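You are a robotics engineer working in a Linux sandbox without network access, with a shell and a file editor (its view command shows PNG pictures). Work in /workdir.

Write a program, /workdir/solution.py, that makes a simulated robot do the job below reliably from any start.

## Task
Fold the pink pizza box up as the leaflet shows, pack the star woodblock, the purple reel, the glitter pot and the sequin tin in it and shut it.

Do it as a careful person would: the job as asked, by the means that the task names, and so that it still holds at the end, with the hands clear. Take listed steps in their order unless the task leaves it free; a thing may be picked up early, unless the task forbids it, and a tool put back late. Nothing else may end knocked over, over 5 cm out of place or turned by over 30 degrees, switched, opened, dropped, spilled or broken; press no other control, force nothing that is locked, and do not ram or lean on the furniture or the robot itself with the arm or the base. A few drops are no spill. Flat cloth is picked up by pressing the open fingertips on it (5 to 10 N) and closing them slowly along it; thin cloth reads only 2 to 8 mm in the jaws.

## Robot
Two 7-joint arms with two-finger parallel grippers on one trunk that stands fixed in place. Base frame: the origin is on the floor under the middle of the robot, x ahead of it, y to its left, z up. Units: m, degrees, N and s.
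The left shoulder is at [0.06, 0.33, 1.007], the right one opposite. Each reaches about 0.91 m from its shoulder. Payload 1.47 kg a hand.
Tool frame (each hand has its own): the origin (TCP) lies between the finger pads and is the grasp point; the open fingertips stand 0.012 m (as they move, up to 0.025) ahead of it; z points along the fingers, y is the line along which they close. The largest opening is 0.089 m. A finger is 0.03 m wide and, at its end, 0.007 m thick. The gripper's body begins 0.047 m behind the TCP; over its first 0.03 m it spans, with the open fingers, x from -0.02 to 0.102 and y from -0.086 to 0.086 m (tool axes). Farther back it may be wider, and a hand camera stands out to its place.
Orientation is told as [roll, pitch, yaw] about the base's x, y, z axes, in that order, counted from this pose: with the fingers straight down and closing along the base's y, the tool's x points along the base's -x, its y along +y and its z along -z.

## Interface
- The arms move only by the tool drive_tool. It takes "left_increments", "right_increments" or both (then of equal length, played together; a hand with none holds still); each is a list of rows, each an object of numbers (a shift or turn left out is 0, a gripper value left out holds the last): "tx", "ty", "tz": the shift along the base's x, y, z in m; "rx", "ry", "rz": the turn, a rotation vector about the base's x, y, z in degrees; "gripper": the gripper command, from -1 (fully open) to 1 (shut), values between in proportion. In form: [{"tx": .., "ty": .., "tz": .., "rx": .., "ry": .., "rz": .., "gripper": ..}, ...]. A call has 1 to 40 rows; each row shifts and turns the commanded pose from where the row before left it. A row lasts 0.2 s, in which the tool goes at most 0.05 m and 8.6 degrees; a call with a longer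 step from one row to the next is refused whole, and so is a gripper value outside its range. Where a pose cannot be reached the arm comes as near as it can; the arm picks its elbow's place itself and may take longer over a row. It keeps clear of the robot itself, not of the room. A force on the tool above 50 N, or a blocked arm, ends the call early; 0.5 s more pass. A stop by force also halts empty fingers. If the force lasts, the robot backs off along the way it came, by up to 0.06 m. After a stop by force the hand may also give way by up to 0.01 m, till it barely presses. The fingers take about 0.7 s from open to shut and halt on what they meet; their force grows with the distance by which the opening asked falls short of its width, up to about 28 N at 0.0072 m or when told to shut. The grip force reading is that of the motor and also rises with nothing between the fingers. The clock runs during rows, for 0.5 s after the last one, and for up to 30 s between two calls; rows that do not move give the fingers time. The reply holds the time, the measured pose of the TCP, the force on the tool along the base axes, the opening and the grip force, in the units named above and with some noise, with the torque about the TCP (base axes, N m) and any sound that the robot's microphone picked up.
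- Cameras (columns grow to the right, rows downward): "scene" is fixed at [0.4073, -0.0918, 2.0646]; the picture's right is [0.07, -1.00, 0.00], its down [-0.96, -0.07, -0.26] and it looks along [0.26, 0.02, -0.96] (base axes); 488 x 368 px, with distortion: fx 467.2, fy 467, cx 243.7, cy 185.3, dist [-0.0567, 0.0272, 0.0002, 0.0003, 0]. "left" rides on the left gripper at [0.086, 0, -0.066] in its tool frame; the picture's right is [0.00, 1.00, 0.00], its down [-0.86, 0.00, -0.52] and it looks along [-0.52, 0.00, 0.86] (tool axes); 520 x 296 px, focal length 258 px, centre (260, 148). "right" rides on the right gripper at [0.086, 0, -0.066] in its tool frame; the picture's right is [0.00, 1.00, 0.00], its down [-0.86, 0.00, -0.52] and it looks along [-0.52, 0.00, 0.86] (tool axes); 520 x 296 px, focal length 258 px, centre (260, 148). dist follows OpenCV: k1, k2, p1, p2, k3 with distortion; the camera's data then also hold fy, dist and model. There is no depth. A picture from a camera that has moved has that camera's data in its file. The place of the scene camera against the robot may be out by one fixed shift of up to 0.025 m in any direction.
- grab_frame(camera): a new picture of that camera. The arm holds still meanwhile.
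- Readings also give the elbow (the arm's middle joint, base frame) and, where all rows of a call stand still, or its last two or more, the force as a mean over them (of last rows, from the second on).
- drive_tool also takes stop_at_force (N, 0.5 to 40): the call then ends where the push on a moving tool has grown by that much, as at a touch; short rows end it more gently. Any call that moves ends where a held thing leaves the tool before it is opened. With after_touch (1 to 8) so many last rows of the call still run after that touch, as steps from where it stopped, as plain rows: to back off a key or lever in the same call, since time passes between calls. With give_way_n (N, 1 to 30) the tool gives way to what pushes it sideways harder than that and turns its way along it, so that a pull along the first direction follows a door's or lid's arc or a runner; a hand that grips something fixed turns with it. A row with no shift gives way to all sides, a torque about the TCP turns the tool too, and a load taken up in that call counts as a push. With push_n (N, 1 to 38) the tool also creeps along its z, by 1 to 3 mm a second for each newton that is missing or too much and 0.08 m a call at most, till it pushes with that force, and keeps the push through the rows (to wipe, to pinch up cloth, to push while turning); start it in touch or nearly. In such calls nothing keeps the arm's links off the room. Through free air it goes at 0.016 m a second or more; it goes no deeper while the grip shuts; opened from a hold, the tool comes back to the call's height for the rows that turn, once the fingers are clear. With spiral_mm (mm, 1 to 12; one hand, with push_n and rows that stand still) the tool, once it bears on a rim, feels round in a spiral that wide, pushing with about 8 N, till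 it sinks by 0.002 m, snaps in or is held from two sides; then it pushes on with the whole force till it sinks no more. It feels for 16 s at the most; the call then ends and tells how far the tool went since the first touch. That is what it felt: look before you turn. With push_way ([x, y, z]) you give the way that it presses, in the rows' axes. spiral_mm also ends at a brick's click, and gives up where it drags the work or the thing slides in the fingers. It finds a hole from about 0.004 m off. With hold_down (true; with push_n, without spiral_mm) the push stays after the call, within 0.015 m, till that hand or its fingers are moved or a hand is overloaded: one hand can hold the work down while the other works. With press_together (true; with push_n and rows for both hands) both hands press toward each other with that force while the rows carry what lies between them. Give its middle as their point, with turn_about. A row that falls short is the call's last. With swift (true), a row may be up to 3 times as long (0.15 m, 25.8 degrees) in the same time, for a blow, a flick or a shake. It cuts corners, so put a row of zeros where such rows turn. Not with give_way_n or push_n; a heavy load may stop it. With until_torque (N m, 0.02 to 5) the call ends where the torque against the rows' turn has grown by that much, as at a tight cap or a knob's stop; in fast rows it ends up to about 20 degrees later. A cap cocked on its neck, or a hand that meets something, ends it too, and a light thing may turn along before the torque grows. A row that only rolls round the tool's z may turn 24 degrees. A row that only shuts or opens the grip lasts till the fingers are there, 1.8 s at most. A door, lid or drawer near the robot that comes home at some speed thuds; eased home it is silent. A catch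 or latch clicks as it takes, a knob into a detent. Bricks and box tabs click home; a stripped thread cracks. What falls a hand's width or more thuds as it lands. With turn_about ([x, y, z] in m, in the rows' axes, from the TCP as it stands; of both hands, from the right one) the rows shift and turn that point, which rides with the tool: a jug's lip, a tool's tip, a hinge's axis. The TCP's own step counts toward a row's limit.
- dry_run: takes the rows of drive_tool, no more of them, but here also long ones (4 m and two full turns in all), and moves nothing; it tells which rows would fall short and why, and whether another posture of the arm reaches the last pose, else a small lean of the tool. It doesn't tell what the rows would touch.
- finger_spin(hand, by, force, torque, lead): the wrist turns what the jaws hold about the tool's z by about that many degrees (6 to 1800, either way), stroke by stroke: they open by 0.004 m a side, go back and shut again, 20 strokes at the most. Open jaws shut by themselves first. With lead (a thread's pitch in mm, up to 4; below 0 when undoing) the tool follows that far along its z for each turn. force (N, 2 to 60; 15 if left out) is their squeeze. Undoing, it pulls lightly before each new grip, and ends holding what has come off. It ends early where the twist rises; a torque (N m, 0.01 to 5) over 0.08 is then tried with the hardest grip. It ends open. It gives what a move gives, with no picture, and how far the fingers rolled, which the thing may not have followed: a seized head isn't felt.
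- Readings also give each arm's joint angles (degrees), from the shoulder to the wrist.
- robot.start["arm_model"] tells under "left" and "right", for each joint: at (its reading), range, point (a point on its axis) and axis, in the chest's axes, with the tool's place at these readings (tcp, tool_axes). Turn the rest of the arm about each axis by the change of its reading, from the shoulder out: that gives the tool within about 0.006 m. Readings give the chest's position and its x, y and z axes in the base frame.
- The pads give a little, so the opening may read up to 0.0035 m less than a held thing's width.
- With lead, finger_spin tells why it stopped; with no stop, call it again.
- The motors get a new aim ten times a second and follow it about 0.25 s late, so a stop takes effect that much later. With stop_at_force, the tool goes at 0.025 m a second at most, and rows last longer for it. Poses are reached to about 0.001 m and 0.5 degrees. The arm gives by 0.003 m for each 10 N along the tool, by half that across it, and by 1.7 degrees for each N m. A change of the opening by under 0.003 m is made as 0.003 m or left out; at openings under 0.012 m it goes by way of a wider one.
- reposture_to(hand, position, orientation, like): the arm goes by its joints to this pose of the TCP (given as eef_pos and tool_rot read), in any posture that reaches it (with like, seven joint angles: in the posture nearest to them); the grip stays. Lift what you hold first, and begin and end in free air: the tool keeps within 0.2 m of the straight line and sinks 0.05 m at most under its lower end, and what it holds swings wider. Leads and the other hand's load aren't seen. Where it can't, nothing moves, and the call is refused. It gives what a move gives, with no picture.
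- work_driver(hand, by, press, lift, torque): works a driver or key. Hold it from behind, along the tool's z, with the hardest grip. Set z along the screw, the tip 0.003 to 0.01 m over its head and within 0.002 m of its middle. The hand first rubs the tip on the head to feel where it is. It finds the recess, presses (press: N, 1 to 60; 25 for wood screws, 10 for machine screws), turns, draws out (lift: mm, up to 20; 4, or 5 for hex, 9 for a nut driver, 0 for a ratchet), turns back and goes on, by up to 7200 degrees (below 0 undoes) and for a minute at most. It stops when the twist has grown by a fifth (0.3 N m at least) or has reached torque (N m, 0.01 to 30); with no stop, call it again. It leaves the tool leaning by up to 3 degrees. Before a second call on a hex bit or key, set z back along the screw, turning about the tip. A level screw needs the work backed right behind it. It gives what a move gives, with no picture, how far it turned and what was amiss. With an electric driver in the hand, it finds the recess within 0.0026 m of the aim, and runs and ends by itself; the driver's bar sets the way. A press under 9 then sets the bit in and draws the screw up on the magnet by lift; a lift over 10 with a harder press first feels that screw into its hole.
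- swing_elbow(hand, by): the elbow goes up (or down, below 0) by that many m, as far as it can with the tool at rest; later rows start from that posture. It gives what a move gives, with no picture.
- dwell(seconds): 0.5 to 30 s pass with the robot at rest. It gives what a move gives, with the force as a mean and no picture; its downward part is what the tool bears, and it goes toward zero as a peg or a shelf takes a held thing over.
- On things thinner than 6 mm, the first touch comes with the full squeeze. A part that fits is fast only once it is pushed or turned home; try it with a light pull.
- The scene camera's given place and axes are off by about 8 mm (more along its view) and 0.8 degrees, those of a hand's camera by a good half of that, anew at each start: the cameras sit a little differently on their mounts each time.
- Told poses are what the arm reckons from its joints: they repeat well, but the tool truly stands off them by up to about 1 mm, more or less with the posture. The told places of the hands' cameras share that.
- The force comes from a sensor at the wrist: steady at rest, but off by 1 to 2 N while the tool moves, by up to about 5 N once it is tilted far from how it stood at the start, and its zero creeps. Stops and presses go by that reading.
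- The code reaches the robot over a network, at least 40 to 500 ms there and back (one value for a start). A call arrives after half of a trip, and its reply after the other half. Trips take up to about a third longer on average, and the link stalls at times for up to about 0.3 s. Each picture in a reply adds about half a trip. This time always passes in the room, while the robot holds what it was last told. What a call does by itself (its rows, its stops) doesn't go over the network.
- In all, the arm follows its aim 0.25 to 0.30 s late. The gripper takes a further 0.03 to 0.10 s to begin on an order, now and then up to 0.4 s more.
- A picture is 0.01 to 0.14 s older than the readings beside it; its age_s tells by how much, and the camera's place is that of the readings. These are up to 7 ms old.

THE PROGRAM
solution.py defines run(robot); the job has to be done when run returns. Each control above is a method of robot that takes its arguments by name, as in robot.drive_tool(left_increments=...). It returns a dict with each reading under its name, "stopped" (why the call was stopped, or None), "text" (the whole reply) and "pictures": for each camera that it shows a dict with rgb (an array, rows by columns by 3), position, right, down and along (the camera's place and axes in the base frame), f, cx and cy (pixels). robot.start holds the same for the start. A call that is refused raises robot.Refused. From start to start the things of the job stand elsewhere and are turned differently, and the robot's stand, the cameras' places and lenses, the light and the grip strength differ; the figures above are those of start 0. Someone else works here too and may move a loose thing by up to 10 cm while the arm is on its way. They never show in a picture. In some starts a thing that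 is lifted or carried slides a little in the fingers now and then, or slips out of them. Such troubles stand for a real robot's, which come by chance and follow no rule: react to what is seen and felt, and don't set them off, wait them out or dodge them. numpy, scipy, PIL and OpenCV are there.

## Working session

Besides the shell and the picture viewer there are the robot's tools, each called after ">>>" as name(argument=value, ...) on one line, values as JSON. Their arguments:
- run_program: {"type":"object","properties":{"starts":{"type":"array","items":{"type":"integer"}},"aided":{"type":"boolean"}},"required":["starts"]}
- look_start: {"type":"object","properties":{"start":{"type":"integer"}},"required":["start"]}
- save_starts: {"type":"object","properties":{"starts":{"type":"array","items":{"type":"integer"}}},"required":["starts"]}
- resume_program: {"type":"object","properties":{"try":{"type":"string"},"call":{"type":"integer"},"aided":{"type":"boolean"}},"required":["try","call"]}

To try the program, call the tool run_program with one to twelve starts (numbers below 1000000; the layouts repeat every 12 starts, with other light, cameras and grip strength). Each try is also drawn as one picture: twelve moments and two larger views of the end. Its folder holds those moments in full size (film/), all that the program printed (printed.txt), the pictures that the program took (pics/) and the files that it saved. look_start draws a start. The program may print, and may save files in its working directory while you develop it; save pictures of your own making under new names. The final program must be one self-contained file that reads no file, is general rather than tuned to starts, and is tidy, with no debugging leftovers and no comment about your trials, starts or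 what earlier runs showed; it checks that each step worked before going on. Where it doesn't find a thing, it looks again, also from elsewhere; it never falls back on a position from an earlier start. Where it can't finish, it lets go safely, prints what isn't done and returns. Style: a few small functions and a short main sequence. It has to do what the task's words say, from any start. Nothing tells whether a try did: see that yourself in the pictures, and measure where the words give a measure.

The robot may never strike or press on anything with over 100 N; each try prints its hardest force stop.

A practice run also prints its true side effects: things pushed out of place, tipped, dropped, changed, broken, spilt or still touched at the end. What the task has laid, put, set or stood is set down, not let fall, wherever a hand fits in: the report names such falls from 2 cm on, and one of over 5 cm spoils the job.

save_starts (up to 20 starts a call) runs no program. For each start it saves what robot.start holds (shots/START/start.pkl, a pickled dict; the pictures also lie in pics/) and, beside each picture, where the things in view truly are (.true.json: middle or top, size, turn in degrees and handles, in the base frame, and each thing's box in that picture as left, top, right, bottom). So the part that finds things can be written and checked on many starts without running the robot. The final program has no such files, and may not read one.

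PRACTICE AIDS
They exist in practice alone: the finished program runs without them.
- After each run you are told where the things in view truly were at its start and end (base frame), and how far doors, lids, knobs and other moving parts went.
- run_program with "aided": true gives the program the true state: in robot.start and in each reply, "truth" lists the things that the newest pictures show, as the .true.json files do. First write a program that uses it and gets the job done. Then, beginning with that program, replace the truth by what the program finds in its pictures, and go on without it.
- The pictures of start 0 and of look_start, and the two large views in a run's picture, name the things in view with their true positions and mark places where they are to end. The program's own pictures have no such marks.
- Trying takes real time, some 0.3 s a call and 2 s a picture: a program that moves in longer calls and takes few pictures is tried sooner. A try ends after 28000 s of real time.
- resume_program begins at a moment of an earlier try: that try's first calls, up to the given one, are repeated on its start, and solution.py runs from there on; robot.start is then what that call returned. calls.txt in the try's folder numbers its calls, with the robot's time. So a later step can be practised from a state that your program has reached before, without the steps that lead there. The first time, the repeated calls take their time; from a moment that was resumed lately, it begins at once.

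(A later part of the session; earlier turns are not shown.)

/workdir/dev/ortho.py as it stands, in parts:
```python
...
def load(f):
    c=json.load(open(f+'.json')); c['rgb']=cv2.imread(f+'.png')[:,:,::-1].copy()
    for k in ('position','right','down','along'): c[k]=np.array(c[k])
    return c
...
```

View /workdir/a.png

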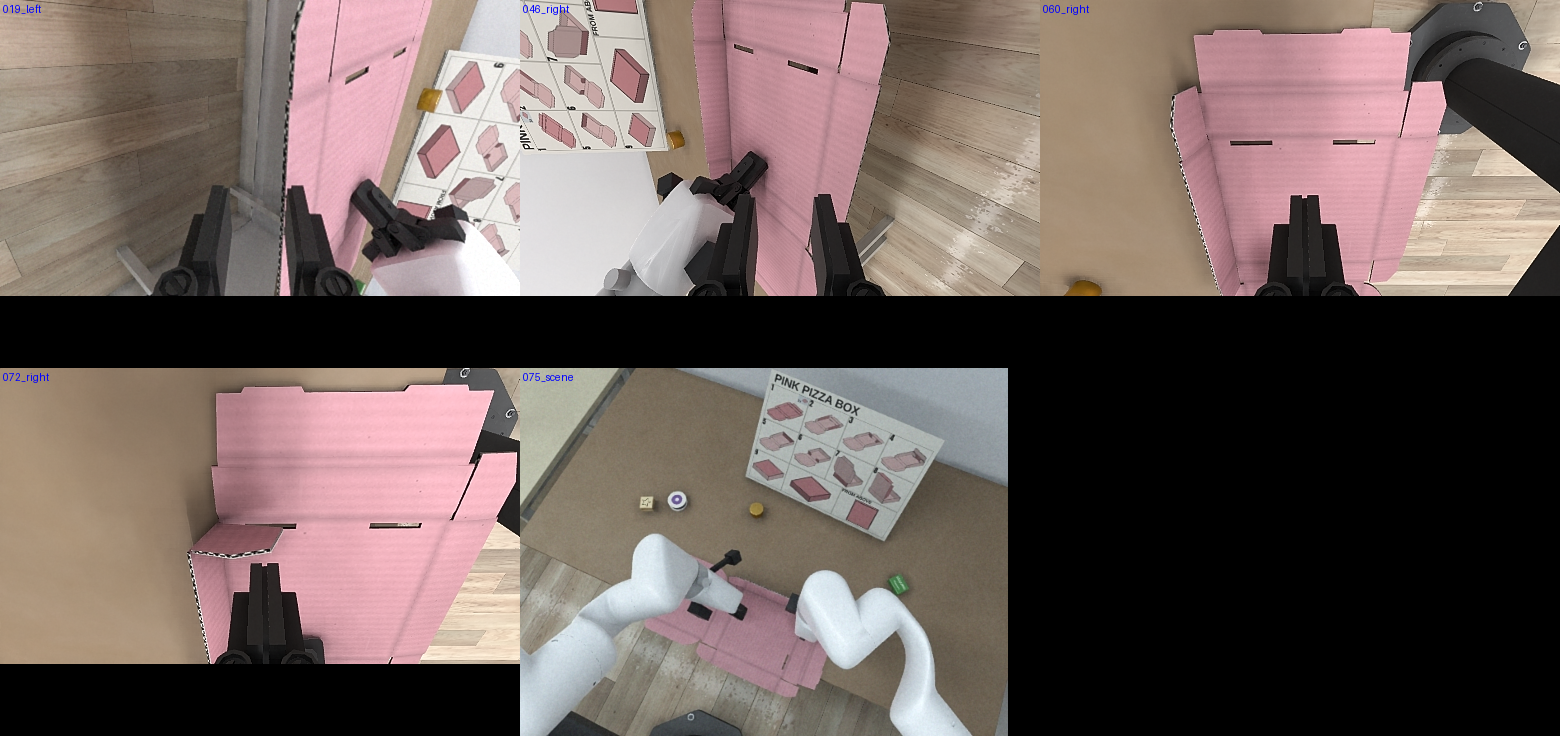

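```bash
cd /workdir && ls && ls runs && cat dev/lib.py && cat dev/steps.py && cat dev/exp.py && cat dev/mk.sh
```

```text
__pycache__
a.png
all_scene.png
b.png
dev
leaf.png
pics
runs
shots
solution.py
start0
002_start0
003_start0
004_start0
005_start0
006_start0
007_start0
008_start0
009_start0
010_start0
011_start0
012_start0
013_start1
014_start1
015_start1
import numpy as np, cv2
from scipy.spatial.transform import Rotation as Rot
np.set_printoptions(precision=4,suppress=True,linewidth=200)
UP=np.array([0,0,1.]); DOWN_POSE=np.diag([-1.,1,-1]); MM=1e-3
SIDE={'left':1,'right':-1}; OPEN=.0889; TABLE=.74
def unit(v): v=np.asarray(v,float); return v/np.linalg.norm(v)
def turn(axis,deg): return Rot.from_rotvec(unit(axis)*deg,degrees=True).as_matrix()
def sin(d): return np.sin(np.radians(d))
def cos(d): return np.cos(np.radians(d))
def azimuth(v): return np.degrees(np.arctan2(v[1],v[0]))
def wrap(a): return (a+180)%360-180
def aim(along,camera):
    z=unit(along); x=unit(camera-z*(z@camera)); return np.stack([x,np.cross(z,x),z],1)
def ahead(w): return np.sqrt(.055**2-(w/2-.009)**2)-.030
def shoulder(h): return np.array([.06,.33*SIDE[h],1.007])
def split(R):
    axis=np.cross(-UP,R[:,2]); lean=axis/max(np.linalg.norm(axis),1e-9)*np.degrees(np.arccos(np.clip(-R[2,2],-1,1)))
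    return lean,azimuth(Rot.from_rotvec(-lean,degrees=True).apply(R[:,0]))
def join(lean,az): return Rot.from_rotvec(lean,degrees=True).as_matrix()@aim(-UP,np.array([cos(az),sin(az),0]))
class Failed(Exception): pass
class Arms:
    def __init__(s,robot): s.robot=robot; s.r=robot.start; s.T={}; s.n=0; s.note(s.r); s.w={h:s.r[h+'_opening'] for h in SIDE}
    def note(s,r):
        s.fresh={t['name'].replace('pink pizza box ',''):t for t in r.get('truth') or []}; s.T.update(s.fresh)
    def call(s,name,**k):
        r=getattr(s.robot,name)(**k); s.note(r); s.n+=1
        if 'left_eef_pos' in r: s.r=r
        extra=[l for l in r['text'].split('\n') if not l.startswith(('left','right','chest','time_s')) and 'as much as was asked' not in l]
        if extra and name!='grab_frame': print('   >>',s.n,' | '.join(extra)[:300])
        return r
    def pose(s,h): return np.array(s.r[h+'_eef_pos']),Rot.from_euler('xyz',s.r[h+'_tool_rot'],degrees=True).as_matrix()@DOWN_POSE
    def force(s,h): return np.array(s.r[h+'_ft_force'])
    def tip(s,h):
        p,R=s.pose(h); return p+R[:,2]*ahead(s.r[h+'_opening'])
    def rows(s,h,way,step,swing=8):
        p,R=s.pose(h); w=s.w[h]; out=[]
        for q,Q,v in way:
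            v=w if v is None else v
            d=q-p; rv=Rot.from_matrix(Q@R.T).as_rotvec(degrees=True)
            n=int(np.ceil(max(1,np.linalg.norm(d)/step,np.linalg.norm(rv)/swing)))
            for i in range(n):
                row=dict(zip(('tx','ty','tz','rx','ry','rz'),map(float,np.r_[d,rv]/n)))
                if v!=w: row['gripper']=float(np.clip(1-2*(w+(v-w)*(i+1)/n)/OPEN,-1,1))
                out.append(row)
            p,R,w=q,Q,v
        s.w[h]=w
        return out
    def drive(s,h,rows,**k):
        for i in range(0,len(rows),40):
            r=s.call('drive_tool',**{h+'_increments':rows[i:i+40]},**k)
            if r['stopped']: return False
        return True
    def follow(s,h,way,step=.04,rest=0,**k): return s.drive(h,s.rows(h,way,step)+[{}]*rest,**k)
    def shift(s,h,d,step=.04,w=None,**k):
        p,R=s.pose(h); return s.follow(h,[(p+d,R,w)],step,**k)
    def jaws(s,h,w): s.w[h]=w; s.drive(h,[{'gripper':float(1-2*w/OPEN)}])
    def travel(s,h,goal,over=.12,via=None):
        q,Q,w=goal
        for _ in range(3):
            p,R=s.pose(h); (l0,a0),(l1,a1)=split(R),split(Q)
            mid=azimuth(p-shoulder(h))+SIDE[h]*s.r[h+'_joint angles'][6]; a0=mid+wrap(a0-mid)
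            mid=azimuth(q-shoulder(h)); a1=mid+wrap(a1-mid)
            top=max(TABLE+over,p[2],q[2]); p1=np.r_[p[:2],max(p[2],TABLE+over)]; q1=np.r_[q[:2],max(q[2],TABLE+over)]
            n=int(np.ceil(max(1,np.linalg.norm(q1-p1)/.045,np.hypot(a1-a0,np.linalg.norm(l1-l0))/8)))
            way=[(p1,R,None)]+[(p1+(q1-p1)*t,join(l0+(l1-l0)*t,a0+(a1-a0)*t),w) for t in np.arange(1,n+1)/n]+[(q,Q,w)]
            if s.drive(h,s.rows(h,way,.046,8.4)): break
        p,R=s.pose(h); e=np.linalg.norm(p-q); er=Rot.from_matrix(Q@R.T).magnitude()*57.3
        if e>.003 or er>2: print('   !! travel off',h,round(e,4),round(er,1),s.r[h+'_joint angles'])
    def snap(s,c): return s.call('grab_frame',camera=c)['pictures'][c]
class Box:
    def __init__(s,xy,yaw):
        s.o=np.array([xy[0],xy[1],TABLE]); s.yaw=yaw
        s.ey=np.array([-sin(yaw),cos(yaw),0]); s.near=1 if cos(yaw)<0 else -1; s.ex=-s.near*np.array([cos(yaw),sin(yaw),0])
        s.L,s.F=('left','right') if s.ey[1]>0 else ('right','left')
    def at(s,x,y,z): return s.o+(s.ex*x+s.ey*y+UP*z)*MM
    def local(s,p): d=(p-s.o)/MM; return np.array([d@s.ex,d@s.ey,d[2]])
    def dirs(s,v): return np.array([v@s.ex,v@s.ey,v[2]])
def leaning(toward,tilt,camera): return aim(-UP*cos(tilt)+unit(toward)*sin(tilt),camera)
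def by_tip(tip,R,w,inward=None):
    p=tip-R[:,2]*ahead(w)
    if inward is not None: p=p+R[:,1]*np.sign(R[:,1]@inward)*w/2
    return p,R,w
def locate(a):
    t=a.T['pink pizza box']; yaw=t['yaw']; c=np.array(t['centre'])
    return Box(c,yaw)
SHORT={'left side':'Ls','right side':'Rs','left front ear':'Lfe','right front ear':'Rfe','left back ear':'Lbe','right back ear':'Rbe','front wall':'fw','wall top':'top','inner wall':'in','back wall':'bw','lid':'lid','lid flap':'flap','left lid wing':'Lw','right lid wing':'Rw'}
def say(a,tag,h=None,box=None):
    t=a.T['pink pizza box']; out=f"[{a.n}] {tag}: {t['centre']} {t['yaw']} {t['tilt']} "+' '.join(f"{v}={a.fresh[k]['now']:.0f}" for k,v in SHORT.items() if k in a.fresh and abs(a.fresh[k]['now'])>1.5)
    if h: out+=f" | tip {np.round(box.local(a.tip(h)),1)} F {np.round(box.dirs(a.force(h)),1)} w {a.r[h+'_opening']}"
    print(out)
def park(a,h,over=.12): a.travel(h,(np.array([.42,.33*SIDE[h],.98]),join(np.zeros(3),0),None),over)
def touch(a,h,depth=.025): return not a.shift(h,-UP*depth,.004,stop_at_force=3)
def hold(a,box,h,x,y,tilt=35,force=25,over=.12):
    R=leaning(box.ey*(1 if h==box.F else -1),tilt,box.ex)
    a.travel(h,by_tip(box.at(x,y,18),R,0),over)
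    touch(a,h); t0=a.tip(h)
    a.drive(h,[{}]*6,push_n=force,push_way=[0,0,-1],hold_down=True)
    box.o[:2]+=(a.tip(h)-t0)[:2]
def release(a,h,up=.07): a.shift(h,UP*.012,.004); a.shift(h,UP*up)
def arc(hinge,out,up,r,ang): return hinge+(out*cos(ang)+up*sin(ang))*r*MM+(out*sin(ang)-up*cos(ang))*1.5*MM
def steps(a0,a1,d=8): return np.linspace(a0,a1,int(np.ceil(abs(a1-a0)/d))+1)
EDGE=.485
def drag(a,goal):
    box=locate(a); h='left' if box.o[1]>0 else 'right'
    R=leaning(box.o-shoulder(h)-UP*(box.o-shoulder(h))[2],10,box.ex)
    a.travel(h,by_tip(box.at(0,10,18),R,0)); touch(a,h)
    a.drive(h,[{}]*3+a.rows(h,[(a.pose(h)[0]+np.r_[goal-box.o[:2],0],R,None)],.008),push_n=7,push_way=[0,0,-1])
    release(a,h); say(a,'dragged'); park(a,h)
def fold_side(a):
    box=locate(a); F,L=box.F,box.L
    hold(a,box,L,10,45); say(a,'held',L,box)
    R=leaning(box.ex,50,-box.ey); w=.026; hinge=box.at(-81.5,-35,1.5)
    P=lambda p:by_tip(p,R,w,UP)
    a.travel(F,P(box.at(-150,-35,-8))); a.snap(F)
    a.follow(F,[P(arc(hinge,-box.ex,UP,28,t)) for t in steps(-30,136)],.006,rest=3); say(a,'bent',F,box)
    a.call('dwell',seconds=15); say(a,'dwell',F,box)
    a.shift(F,-R[:,2]*.06,.008); say(a,'left',F,box)
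    release(a,L)
def carry(a,h,goal,wall=-1,spin=None):
    box=locate(a)
    R=aim(-UP,-box.ey); g=np.array([wall*82.5,45,16])
    a.travel(h,by_tip(box.at(g[0]+wall*3,g[1],g[2]+3),R,.045))
    a.follow(h,[by_tip(box.at(*g),R,.02)]); a.jaws(h,0); say(a,'gripped',h,box)
    p,R=a.pose(h); com=box.at(0,70,0); com1=goal.at(0,70,0); d=wrap(goal.yaw-box.yaw)
    if abs(d)>90:
        s=np.sign(box.ey[1]); d=d if d*s>0 else d+360*s
    way=[]
    for t in np.linspace(0,1,int(max(abs(d)/5,np.linalg.norm(com1-com)/.012))+2):
        Q=turn(UP,d*t); way.append((com+(com1-com)*t+Q@(p-com)+UP*.003,Q@R,None))
    way.append((way[-1][0]-UP*.003,way[-1][1],None))
    a.follow(h,way); say(a,'carried',h,goal); a.jaws(h,.045); release(a,h); say(a,'put',h,goal)
def fold_ear(a,box,h,sx,sy,final=165):
    R=aim(-UP,box.ey*sy); z=20
    hinge=box.at(sx*(81.5+6),sy*83.5,z); out=box.ey*sy; inw=-box.ex*sx
    def at(t):
        n=out*sin(t)-inw*cos(t); return by_tip(arc(hinge,out,inw,np.interp(t,[0,60,120,170],[46,36,30,28]),t)+n*(12*abs(cos(t))+15*abs(sin(t)))*MM,R,0)
    a.travel(h,at(-15),.09)
    a.follow(h,[at(t) for t in steps(-15,final)],.008,rest=2); say(a,'ear bent',h,box)
    a.follow(h,[at(t) for t in steps(final,110,15)],.012); a.shift(h,UP*.05); say(a,'ear',h,box)
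def fold_ears(a,sy):
    box=locate(a); h,o=(box.F,box.L) if sy<0 else (box.L,box.F)
    hold(a,box,o,10,-sy*50,force=12)
    a.travel(h,by_tip(box.at(0,sy*100,110),aim(-UP,box.ey*sy),0)); a.snap(h)
    for sx in (-1,1): fold_ear(a,box,h,sx,sy)
    a.snap(h); say(a,'ears'); release(a,o)
def run(robot):
    a=Arms(robot)
    for h in SIDE: park(a,h,.2)
    drag(a,np.array([EDGE+.05,.068]))
    fold_side(a); box=locate(a); park(a,box.L)
    carry(a,box.F,Box([EDGE+.04,-.06],0)); park(a,box.F)
    fold_side(a)
    fold_ears(a,-1); a.snap('scene')
#!/bin/bash
cat /workdir/dev/lib.py /workdir/dev/steps.py /workdir/dev/exp.py > /workdir/solution.py; python3 -m py_compile /workdir/solution.py
```

```bash
cd /workdir && cat runs/015_start1/calls.txt && cat runs/015_start1/printed.txt | head -120 && cat dev/kin.py dev/sheet.py dev/ortho.py
```

```text
1 5.7 s drive_tool
2 11.5 s drive_tool
3 14.9 s drive_tool
4 16.8 s drive_tool
5 20.9 s drive_tool
6 22.4 s drive_tool
7 23.6 s drive_tool
8 26.4 s drive_tool
9 29.8 s drive_tool
10 31.6 s drive_tool
11 33.6 s drive_tool
12 39.0 s drive_tool
13 39.3 s grab_frame
14 46.6 s drive_tool
15 62.4 s dwell
16 65.0 s drive_tool
17 66.6 s drive_tool
18 67.9 s drive_tool
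19 70.9 s drive_tool
20 73.7 s drive_tool
21 75.2 s drive_tool
22 76.6 s drive_tool
23 85.4 s drive_tool
24 86.8 s drive_tool
25 88.5 s drive_tool
26 89.8 s drive_tool
27 93.4 s drive_tool
28 96.6 s drive_tool
29 98.5 s drive_tool
30 100.4 s drive_tool
31 106.1 s drive_tool
32 106.4 s grab_frame
33 115.3 s drive_tool
34 117.1 s drive_tool
35 132.9 s dwell
36 135.3 s drive_tool
37 136.9 s drive_tool
38 138.0 s drive_tool
39 139.8 s drive_tool
40 141.7 s drive_tool
41 143.7 s drive_tool
42 146.3 s drive_tool
43 146.6 s grab_frame
44 149.3 s drive_tool
45 156.5 s drive_tool
46 158.3 s drive_tool
47 159.4 s drive_tool
48 161.6 s drive_tool
49 168.0 s drive_tool
50 169.7 s drive_tool
51 171.0 s drive_tool
52 171.3 s grab_frame
53 173.1 s drive_tool
54 174.3 s drive_tool
55 174.5 s grab_frame
[7] dragged: [0.551, 0.07, 0.742] -173.0 0 
[11] held: [0.552, 0.071, 0.741] -173.0 0  | tip [10.4 44.8  4.7] F [-8.6  4.4 25.9] w 0.0
[14] bent: [0.556, 0.072, 0.741] -173.0 0 Rs=124 | tip [-53.8 -36.1  36.8] F [-6.7 -2.3  2. ] w 0.0259
[15] dwell: [0.557, 0.072, 0.741] -173.0 0 Rs=124 | tip [-53.3 -35.6  36.8] F [-5.5 -1.5  1.4] w 0.0259
[16] left: [0.557, 0.072, 0.741] -173.0 0 Rs=74 | tip [-100.2  -35.    71.8] F [-2.9  0.4 -1.7] w 0.0259
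[22] gripped: [0.551, 0.07, 0.742] -173.0 0 Rs=90 | tip [-82.6  44.8  17.5] F [ 0.9 -0.2  1.9] w 0.0029
[23] carried: [0.526, -0.061, 0.742] 0.0 0 Rs=90 | tip [82.5 44.5 17.3] F [0.8 0.4 1.5] w 0.0029
[26] put: [0.525, -0.061, 0.742] 0.0 0 Rs=74 | tip [ 82.2  44.6 100.5] F [0.2 0.  0.5] w 0.0448
[30] held: [0.528, -0.062, 0.741] 0.0 0 Rs=73 | tip [11.  44.2  4.2] F [-7.4  4.4 24.5] w 0.0
   !! travel off right 0.107 4.1 [132.6, -115.5, -87.3, 169.5, -148.0, 128.9, 175.5]
[34] bent: [0.529, -0.062, 0.741] 0.0 0 Ls=-6 Rs=73 | tip [-54.6 -36.4  32.4] F [-0.2  1.1 -1.8] w 0.0259
[35] dwell: [0.53, -0.062, 0.741] 0.0 0 Ls=-6 Rs=73 | tip [-54.5 -36.4  32.4] F [-0.1  1.1 -1.8] w 0.0259
[36] left: [0.53, -0.062, 0.741] 0.0 0 Ls=-6 Rs=73 | tip [-100.3  -37.1   70.2] F [ 0.2  1.1 -2.1] w 0.0259
[45] ear bent: [0.529, -0.062, 0.741] 0.0 0 Ls=-6 Rs=73 | tip [-63.5 -61.3  19.8] F [ 0.1 -0.5  0.4] w 0.0
[47] ear: [0.529, -0.062, 0.741] 0.0 0 Ls=-6 Rs=73 | tip [-51.5 -90.9  70.8] F [-0.1 -0.4  0. ] w 0.0
[49] ear bent: [0.529, -0.062, 0.741] 0.0 0 Ls=-6 Rs=69 Rfe=154 | tip [ 63.3 -61.1  19.8] F [-0.9 -0.6  0. ] w 0.0
[51] ear: [0.529, -0.062, 0.741] 0.0 0 Ls=-6 Rs=68 Rfe=82 | tip [ 51.6 -91.   70.5] F [-0.1 -0.5  0.1] w 0.0
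[52] ears: [0.529, -0.062, 0.741] 0.0 0 Ls=-6 Rs=68 Rfe=81
import numpy as np, pickle
from scipy.spatial.transform import Rotation as Rot
from scipy.optimize import least_squares
S=pickle.load(open('/workdir/shots/0/start.pkl','rb'))
M=S['arm_model']; CH=np.array([0,0,1.007])
def rod(a,t):
    K=np.array([[0,-a[2],a[1]],[a[2],0,-a[0]],[-a[1],a[0],0]]); return np.eye(3)+np.sin(t)*K+(1-np.cos(t))*K@K
def fk(h,q,all=False):
    m=M[h]; R=np.eye(3); t=np.zeros(3); pts=[]
    for i in range(7):
        a=np.array(m['axis'][i]); a=a/np.linalg.norm(a); p=np.array(m['point'][i])
        pts.append(R@p+t+CH)
        r=rod(a,np.radians(q[i]-m['at'][i])); t=t+R@(p-r@p); R=R@r
    P=R@np.array(m['tcp'])+t+CH; A=R@np.array(m['tool_axes']).T
    return (P,A,np.array(pts)) if all else (P,A)
def ik(h,p,R,q0=None):
    m=M[h]; rg=np.array(m['range'])
    q0=np.clip(np.array(m['at'] if q0 is None else q0,float),rg[:,0]+1,rg[:,1]-1)
    lo,hi=rg[:,0].copy(),rg[:,1].copy(); lo[6]=-720; hi[6]=720
    def f(q):
        P,A=fk(h,q); return np.r_[(P-p)*1000,Rot.from_matrix(A@R.T).as_rotvec(degrees=True)*3,(q-q0)*.003]
    s=least_squares(f,q0,bounds=(lo,hi),max_nfev=60); q=s.x; q[6]=(q[6]+180)%360-180
    return q,np.linalg.norm(s.fun[:6])
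R0=np.diag([-1.,1,-1])
def Rof(rpy): return Rot.from_euler('xyz',rpy,degrees=True).as_matrix()@R0
if __name__=='__main__':
    print(fk('right',[19.4, 40.1, -14.4, 71.9, 9.7, 69.1, -175.2]))
    for h in ('left','right'):
        for yaw in (0,90,180,-90):
            print(h,yaw,*[np.round(x,1) for x in ik(h,np.array([.6,0,.77]),Rof([0,0,yaw]))])
    for tilt in (0,10,20,30,40,50,60,70):
        for r in np.arange(.66,.92,.004):
            q,e=ik('right',np.array([.06+r,-.33,.755]),Rof([0,-tilt,0]),[0,60,0,60,0,40,0])
            if e>.7: break
            ql=q
        print(tilt,round(r-.004,3),np.round(ql))
import sys,glob
from PIL import Image,ImageDraw
run=sorted(glob.glob('/workdir/runs/*'))[-1]
args=sys.argv[1:]
if args and args[0].startswith('runs/'): run='/workdir/'+args.pop(0)
cols=int(args[0]) if args else 3; sc=float(args[1]) if len(args)>1 else 1
fs=[f for f in sorted(glob.glob(run+'/pics/*.png')) if '/000_' not in f]
if len(args)>2: fs=eval('fs['+args[2]+']') if ':' in args[2] else [fs[int(i)] for i in args[2].split(',')]
w,h=int(520*sc),int(296*sc)
if any('scene' in f for f in fs): h=int(368*sc)
W=Image.new('RGB',(w*cols,h*((len(fs)+cols-1)//cols)))
for i,f in enumerate(fs):
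    im=Image.open(f).convert('RGB'); im=im.resize((int(im.width*sc),int(im.height*sc)),Image.BICUBIC); ImageDraw.Draw(im).text((3,3),f.split('/')[-1][:-4],fill=(0,0,255))
    W.paste(im,((i%cols)*w,(i//cols)*h))
W.save('/workdir/a.png'); print(run,len(fs))
import numpy as np, json, cv2, sys
def load(f):
    c=json.load(open(f+'.json')); c['rgb']=cv2.imread(f+'.png')[:,:,::-1].copy()
    for k in ('position','right','down','along'): c[k]=np.array(c[k])
    return c
def proj(c,P):
    d=P-c['position']; z=d@c['along']; x=d@c['right']/z; y=d@c['down']/z
    if 'dist' in c:
        k1,k2,p1,p2,k3=c['dist']; r2=x*x+y*y; s=1+k1*r2+k2*r2*r2+k3*r2**3
        x,y=x*s+2*p1*x*y+p2*(r2+2*x*x), y*s+p1*(r2+2*y*y)+2*p2*x*y
    return np.stack([c['f']*x+c['cx'],c.get('fy',c['f'])*y+c['cy']],-1)
def ortho(c,cen,yaw,z,xr,yr,res):
    xs=np.arange(xr[0],xr[1],res); ys=np.arange(yr[0],yr[1],res)
    Y,X=np.meshgrid(ys,xs); a=np.radians(yaw)
    P=np.stack([cen[0]+X*np.cos(a)-Y*np.sin(a),cen[1]+X*np.sin(a)+Y*np.cos(a),0*X+z],-1)
    uv=(proj(c,P)-0.5).astype(np.float32)
    im=cv2.remap(c['rgb'],uv[...,0],uv[...,1],cv2.INTER_CUBIC)
    for v in np.arange(-.3,.4,.01):
        j=int(round((v-yr[0])/res)); i=int(round((v-xr[0])/res)); k=int(round(v*100))
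        if 0<=j<im.shape[1]:
            im[::6,j]=(0,0,255) if k%5==0 else (0,160,160)
            cv2.putText(im,str(k),(j,12),0,.4,(0,0,0))
        if 0<=i<im.shape[0]:
            im[i,::6]=(0,0,255) if k%5==0 else (0,160,160)
            cv2.putText(im,str(k),(0,i),0,.4,(0,0,0))
    return im
if __name__=='__main__':
    a=ortho(load('runs/002_start0/pics/007_right'),(.672,-.222),10.3,.743,(-.02,.135),(-.18,0),.0002)
    b=ortho(load('runs/002_start0/pics/010_right'),(.672,-.222),10.3,.743,(-.02,.135),(.07,.33),.0002)
    cv2.imwrite('a.png',np.hstack([a,b])[:,:,::-1])
```

View /workdir/leaf.png

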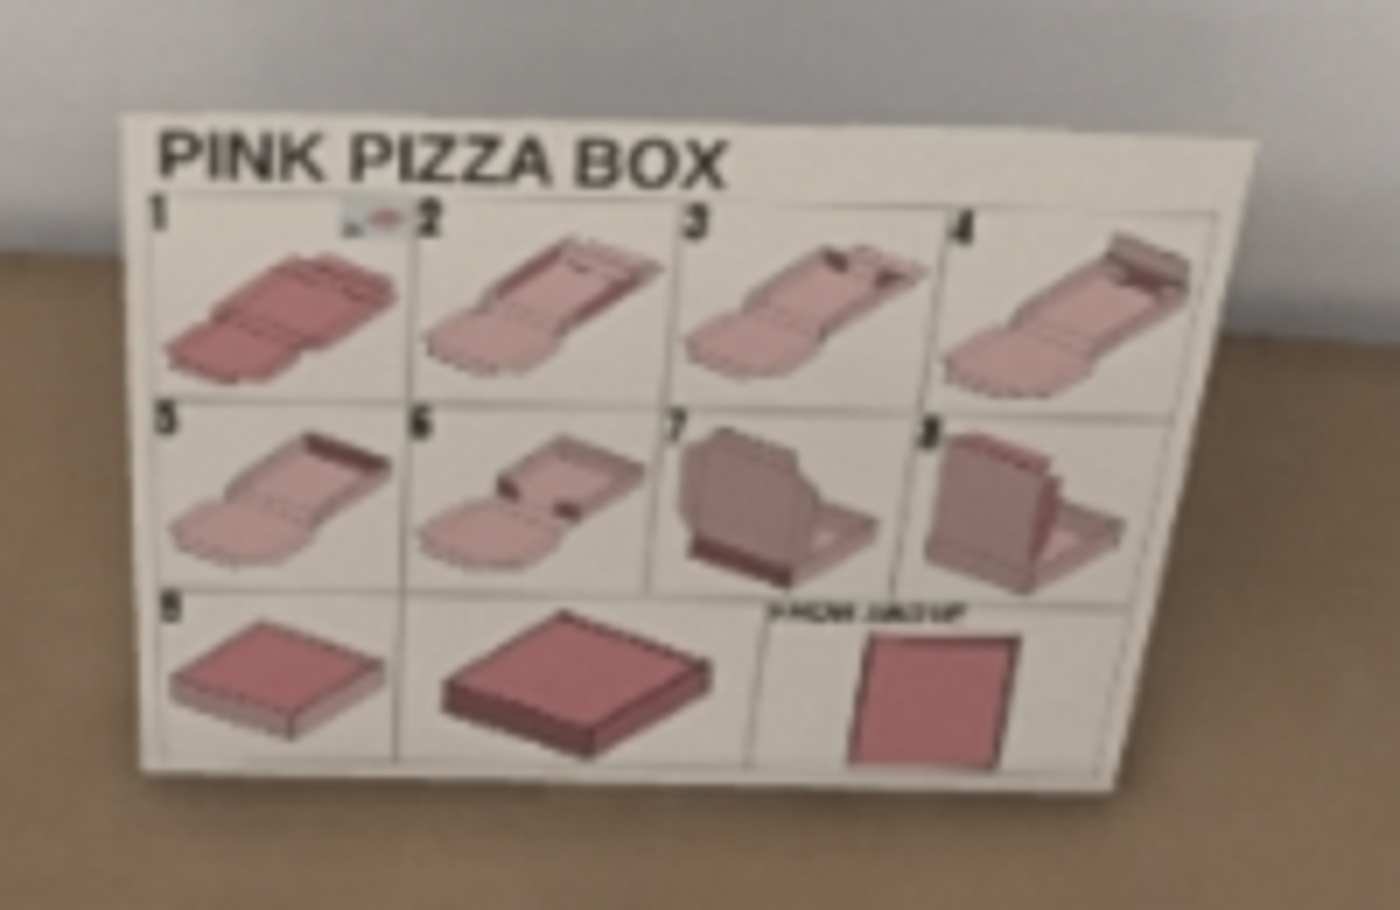

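View /workdir/all_scene.png

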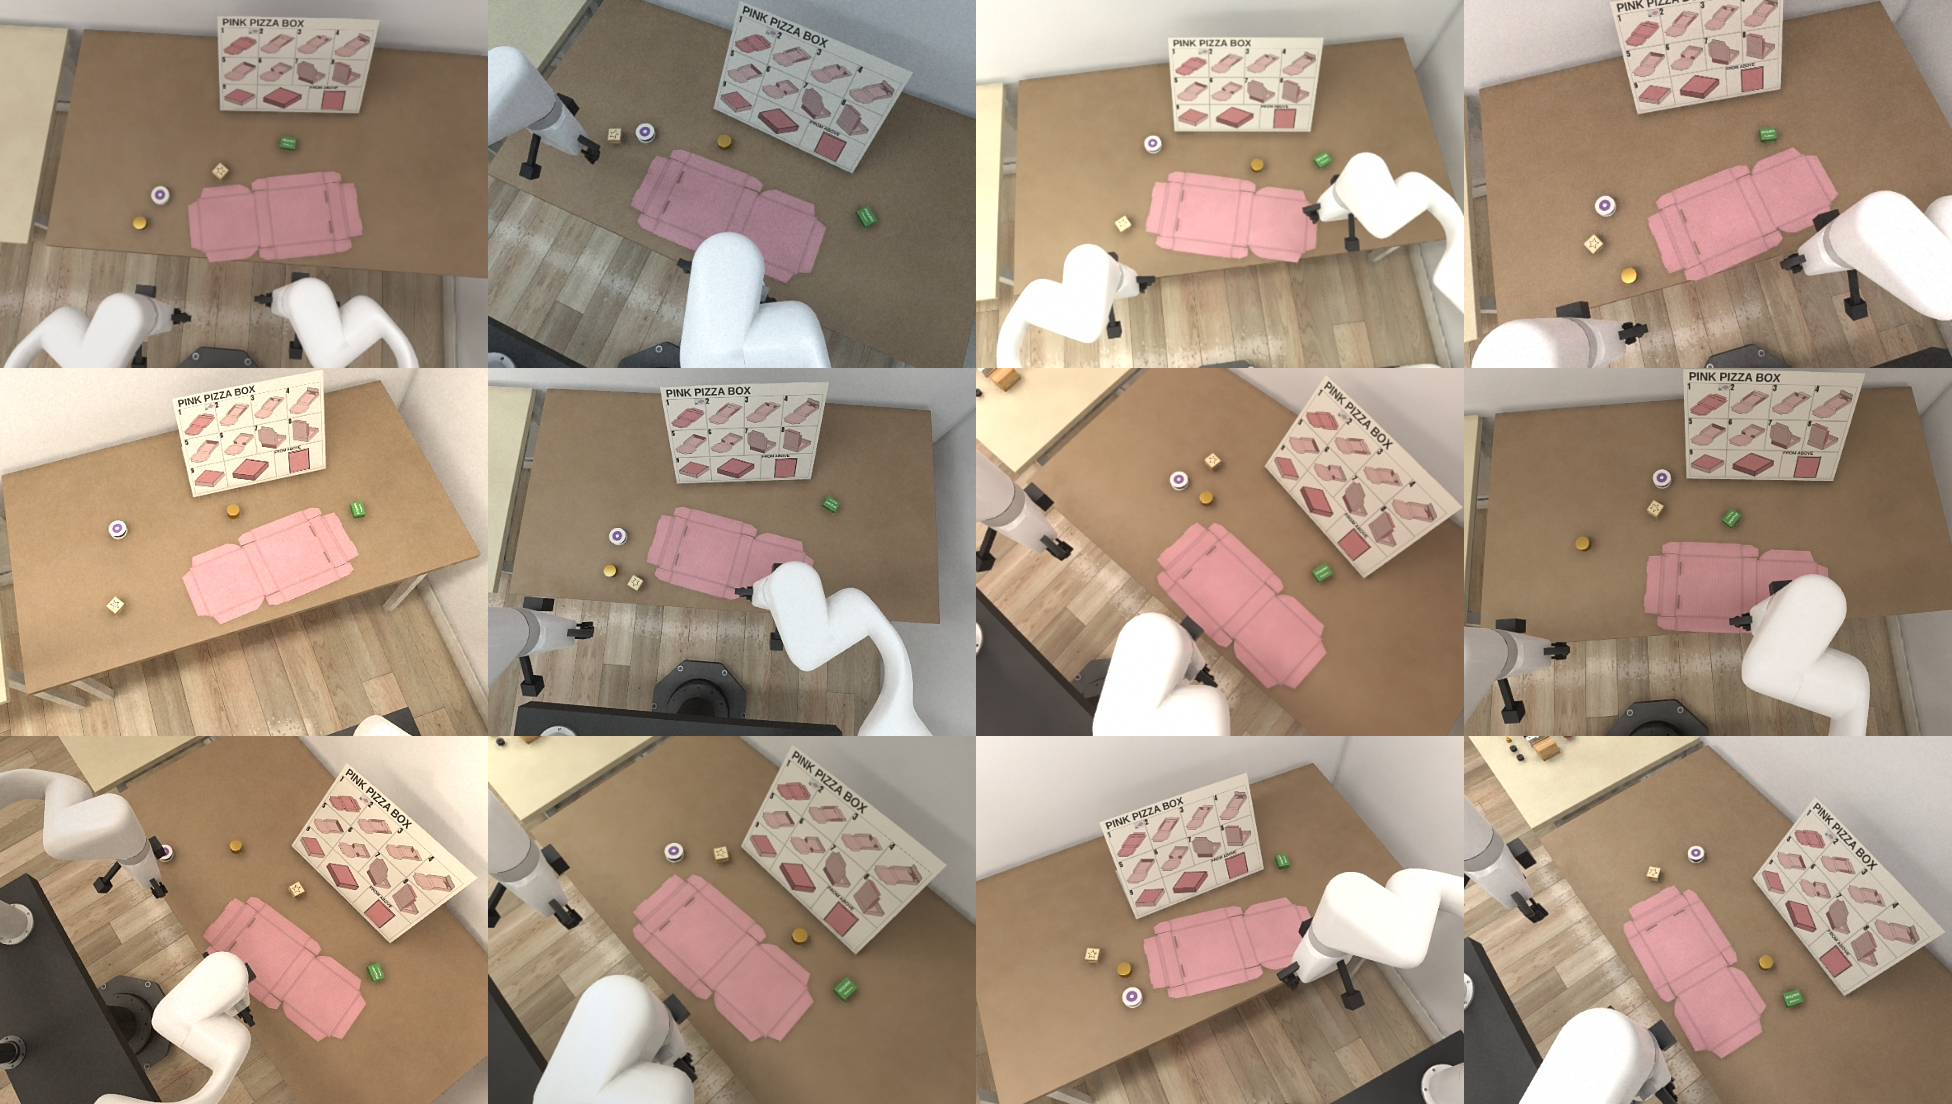

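```bash
cd /workdir && ls runs/015_start1 runs/015_start1/* | head -60; python3 -c "
import json,glob
f=sorted(glob.glob('shots/1/pics/*.true.json'))
print(f)
for g in f:
    if 'scene' in g:
        for t in json.load(open(g)): print(t)
"; python3 -c "
import pickle
S=pickle.load(open('/workdir/shots/0/start.pkl','rb'))
print(S.keys()); print(S['arm_model']['right']); print(S['text'])"
```

```text
runs/015_start1/calls.txt
runs/015_start1/film.png
runs/015_start1/printed.txt
runs/015_start1/solution.py

runs/015_start1:
calls.txt
film
film.png
pics
printed.txt
solution.py

runs/015_start1/film:
00_0s.png
01_12s.png
02_22s.png
03_39s.png
04_62s.png
05_74s.png
06_93s.png
07_106s.png
08_133s.png
09_149s.png
10_168s.png
11_175s.png

runs/015_start1/pics:
000_left.json
000_left.png
000_right.json
000_right.png
000_scene.json
000_scene.png
019_left.json
019_left.png
046_right.json
046_right.png
060_right.json
060_right.png
072_right.json
072_right.png
075_scene.json
075_scene.png
['shots/1/pics/000_left.true.json', 'shots/1/pics/000_right.true.json', 'shots/1/pics/000_scene.true.json']
time_s
things
dict_keys(['stopped', 'text', 'time_s', 'left_eef_pos', 'left_tool_rot', 'left_ft_force', 'left_ft_torque', 'left_opening', 'left_finger_force', 'left_joint angles', 'left_elbow', 'right_eef_pos', 'right_tool_rot', 'right_ft_force', 'right_ft_torque', 'right_opening', 'right_finger_force', 'right_joint angles', 'right_elbow', 'chest position', 'chest axes', 'pictures', 'arm_model'])
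{'at': [81.39, -28.08, -49.14, 123.11, -21.44, 77.06, -139.16], 'range': [[-175.0, 175.0], [-116.0, 118.0], [-175.0, 175.0], [-3.0, 181.0], [-175.0, 175.0], [-95.0, 178.0], [-175.0, 175.0]], 'point': [[0.06, -0.33, 0.0], [0.06, -0.33, 0.0], [0.0394, -0.4664, 0.2585], [0.0832, -0.4423, 0.2747], [0.3664, -0.2348, 0.2683], [0.3664, -0.2348, 0.2683], [0.4239, -0.1851, 0.1713]], 'axis': [[0.0, 0.0, 1.0], [-0.9887, 0.1496, 0.0], [-0.0704, -0.4654, 0.8823], [-0.5471, 0.7576, 0.356], [0.7372, 0.6375, -0.2239], [-0.6542, 0.7564, -0.0002], [0.0002, -0.0002, -1.0]], 'slides': [False, False, False, False, False, False, False], 'tcp': [0.4239, -0.1852, 0.0215], 'tool_axes': [[-1.0, -0.0003, -0.0002], [-0.0003, 1.0, -0.0002], [0.0002, -0.0002, -1.0]]}
time_s: 0.0
left_eef_pos: [0.3774, 0.1054, 1.0648]
left_tool_rot: [0.0, 0.0, 0.0]
left_ft_force: [0.0, 0.0, 0.0]
left_ft_torque: [0.0, 0.0, 0.0]
left_opening: 0.0889
left_finger_force: 0.0
left_joint angles: [44.2, -17.7, -7.5, 118.8, -2.4, 78.8, -142.5]
left_elbow: [0.0359, 0.3629, 1.3021]
right_eef_pos: [0.4239, -0.1852, 1.0286]
right_tool_rot: [0.0, 0.0, 0.0]
right_ft_force: [0.0, 0.0, 0.0]
right_ft_torque: [0.0, 0.0, 0.0]
right_opening: 0.0889
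right_finger_force: 0.0
right_joint angles: [81.4, -28.1, -49.1, 123.1, -21.4, 77.1, -139.2]
right_elbow: [0.083, -0.4421, 1.282]
chest position: [-0.0, 0.0, 1.0071]
chest axes: [[1.0, 0.0, 0.0], [0.0, 1.0, 0.0], [0.0, 0.0, 1.0]]
```

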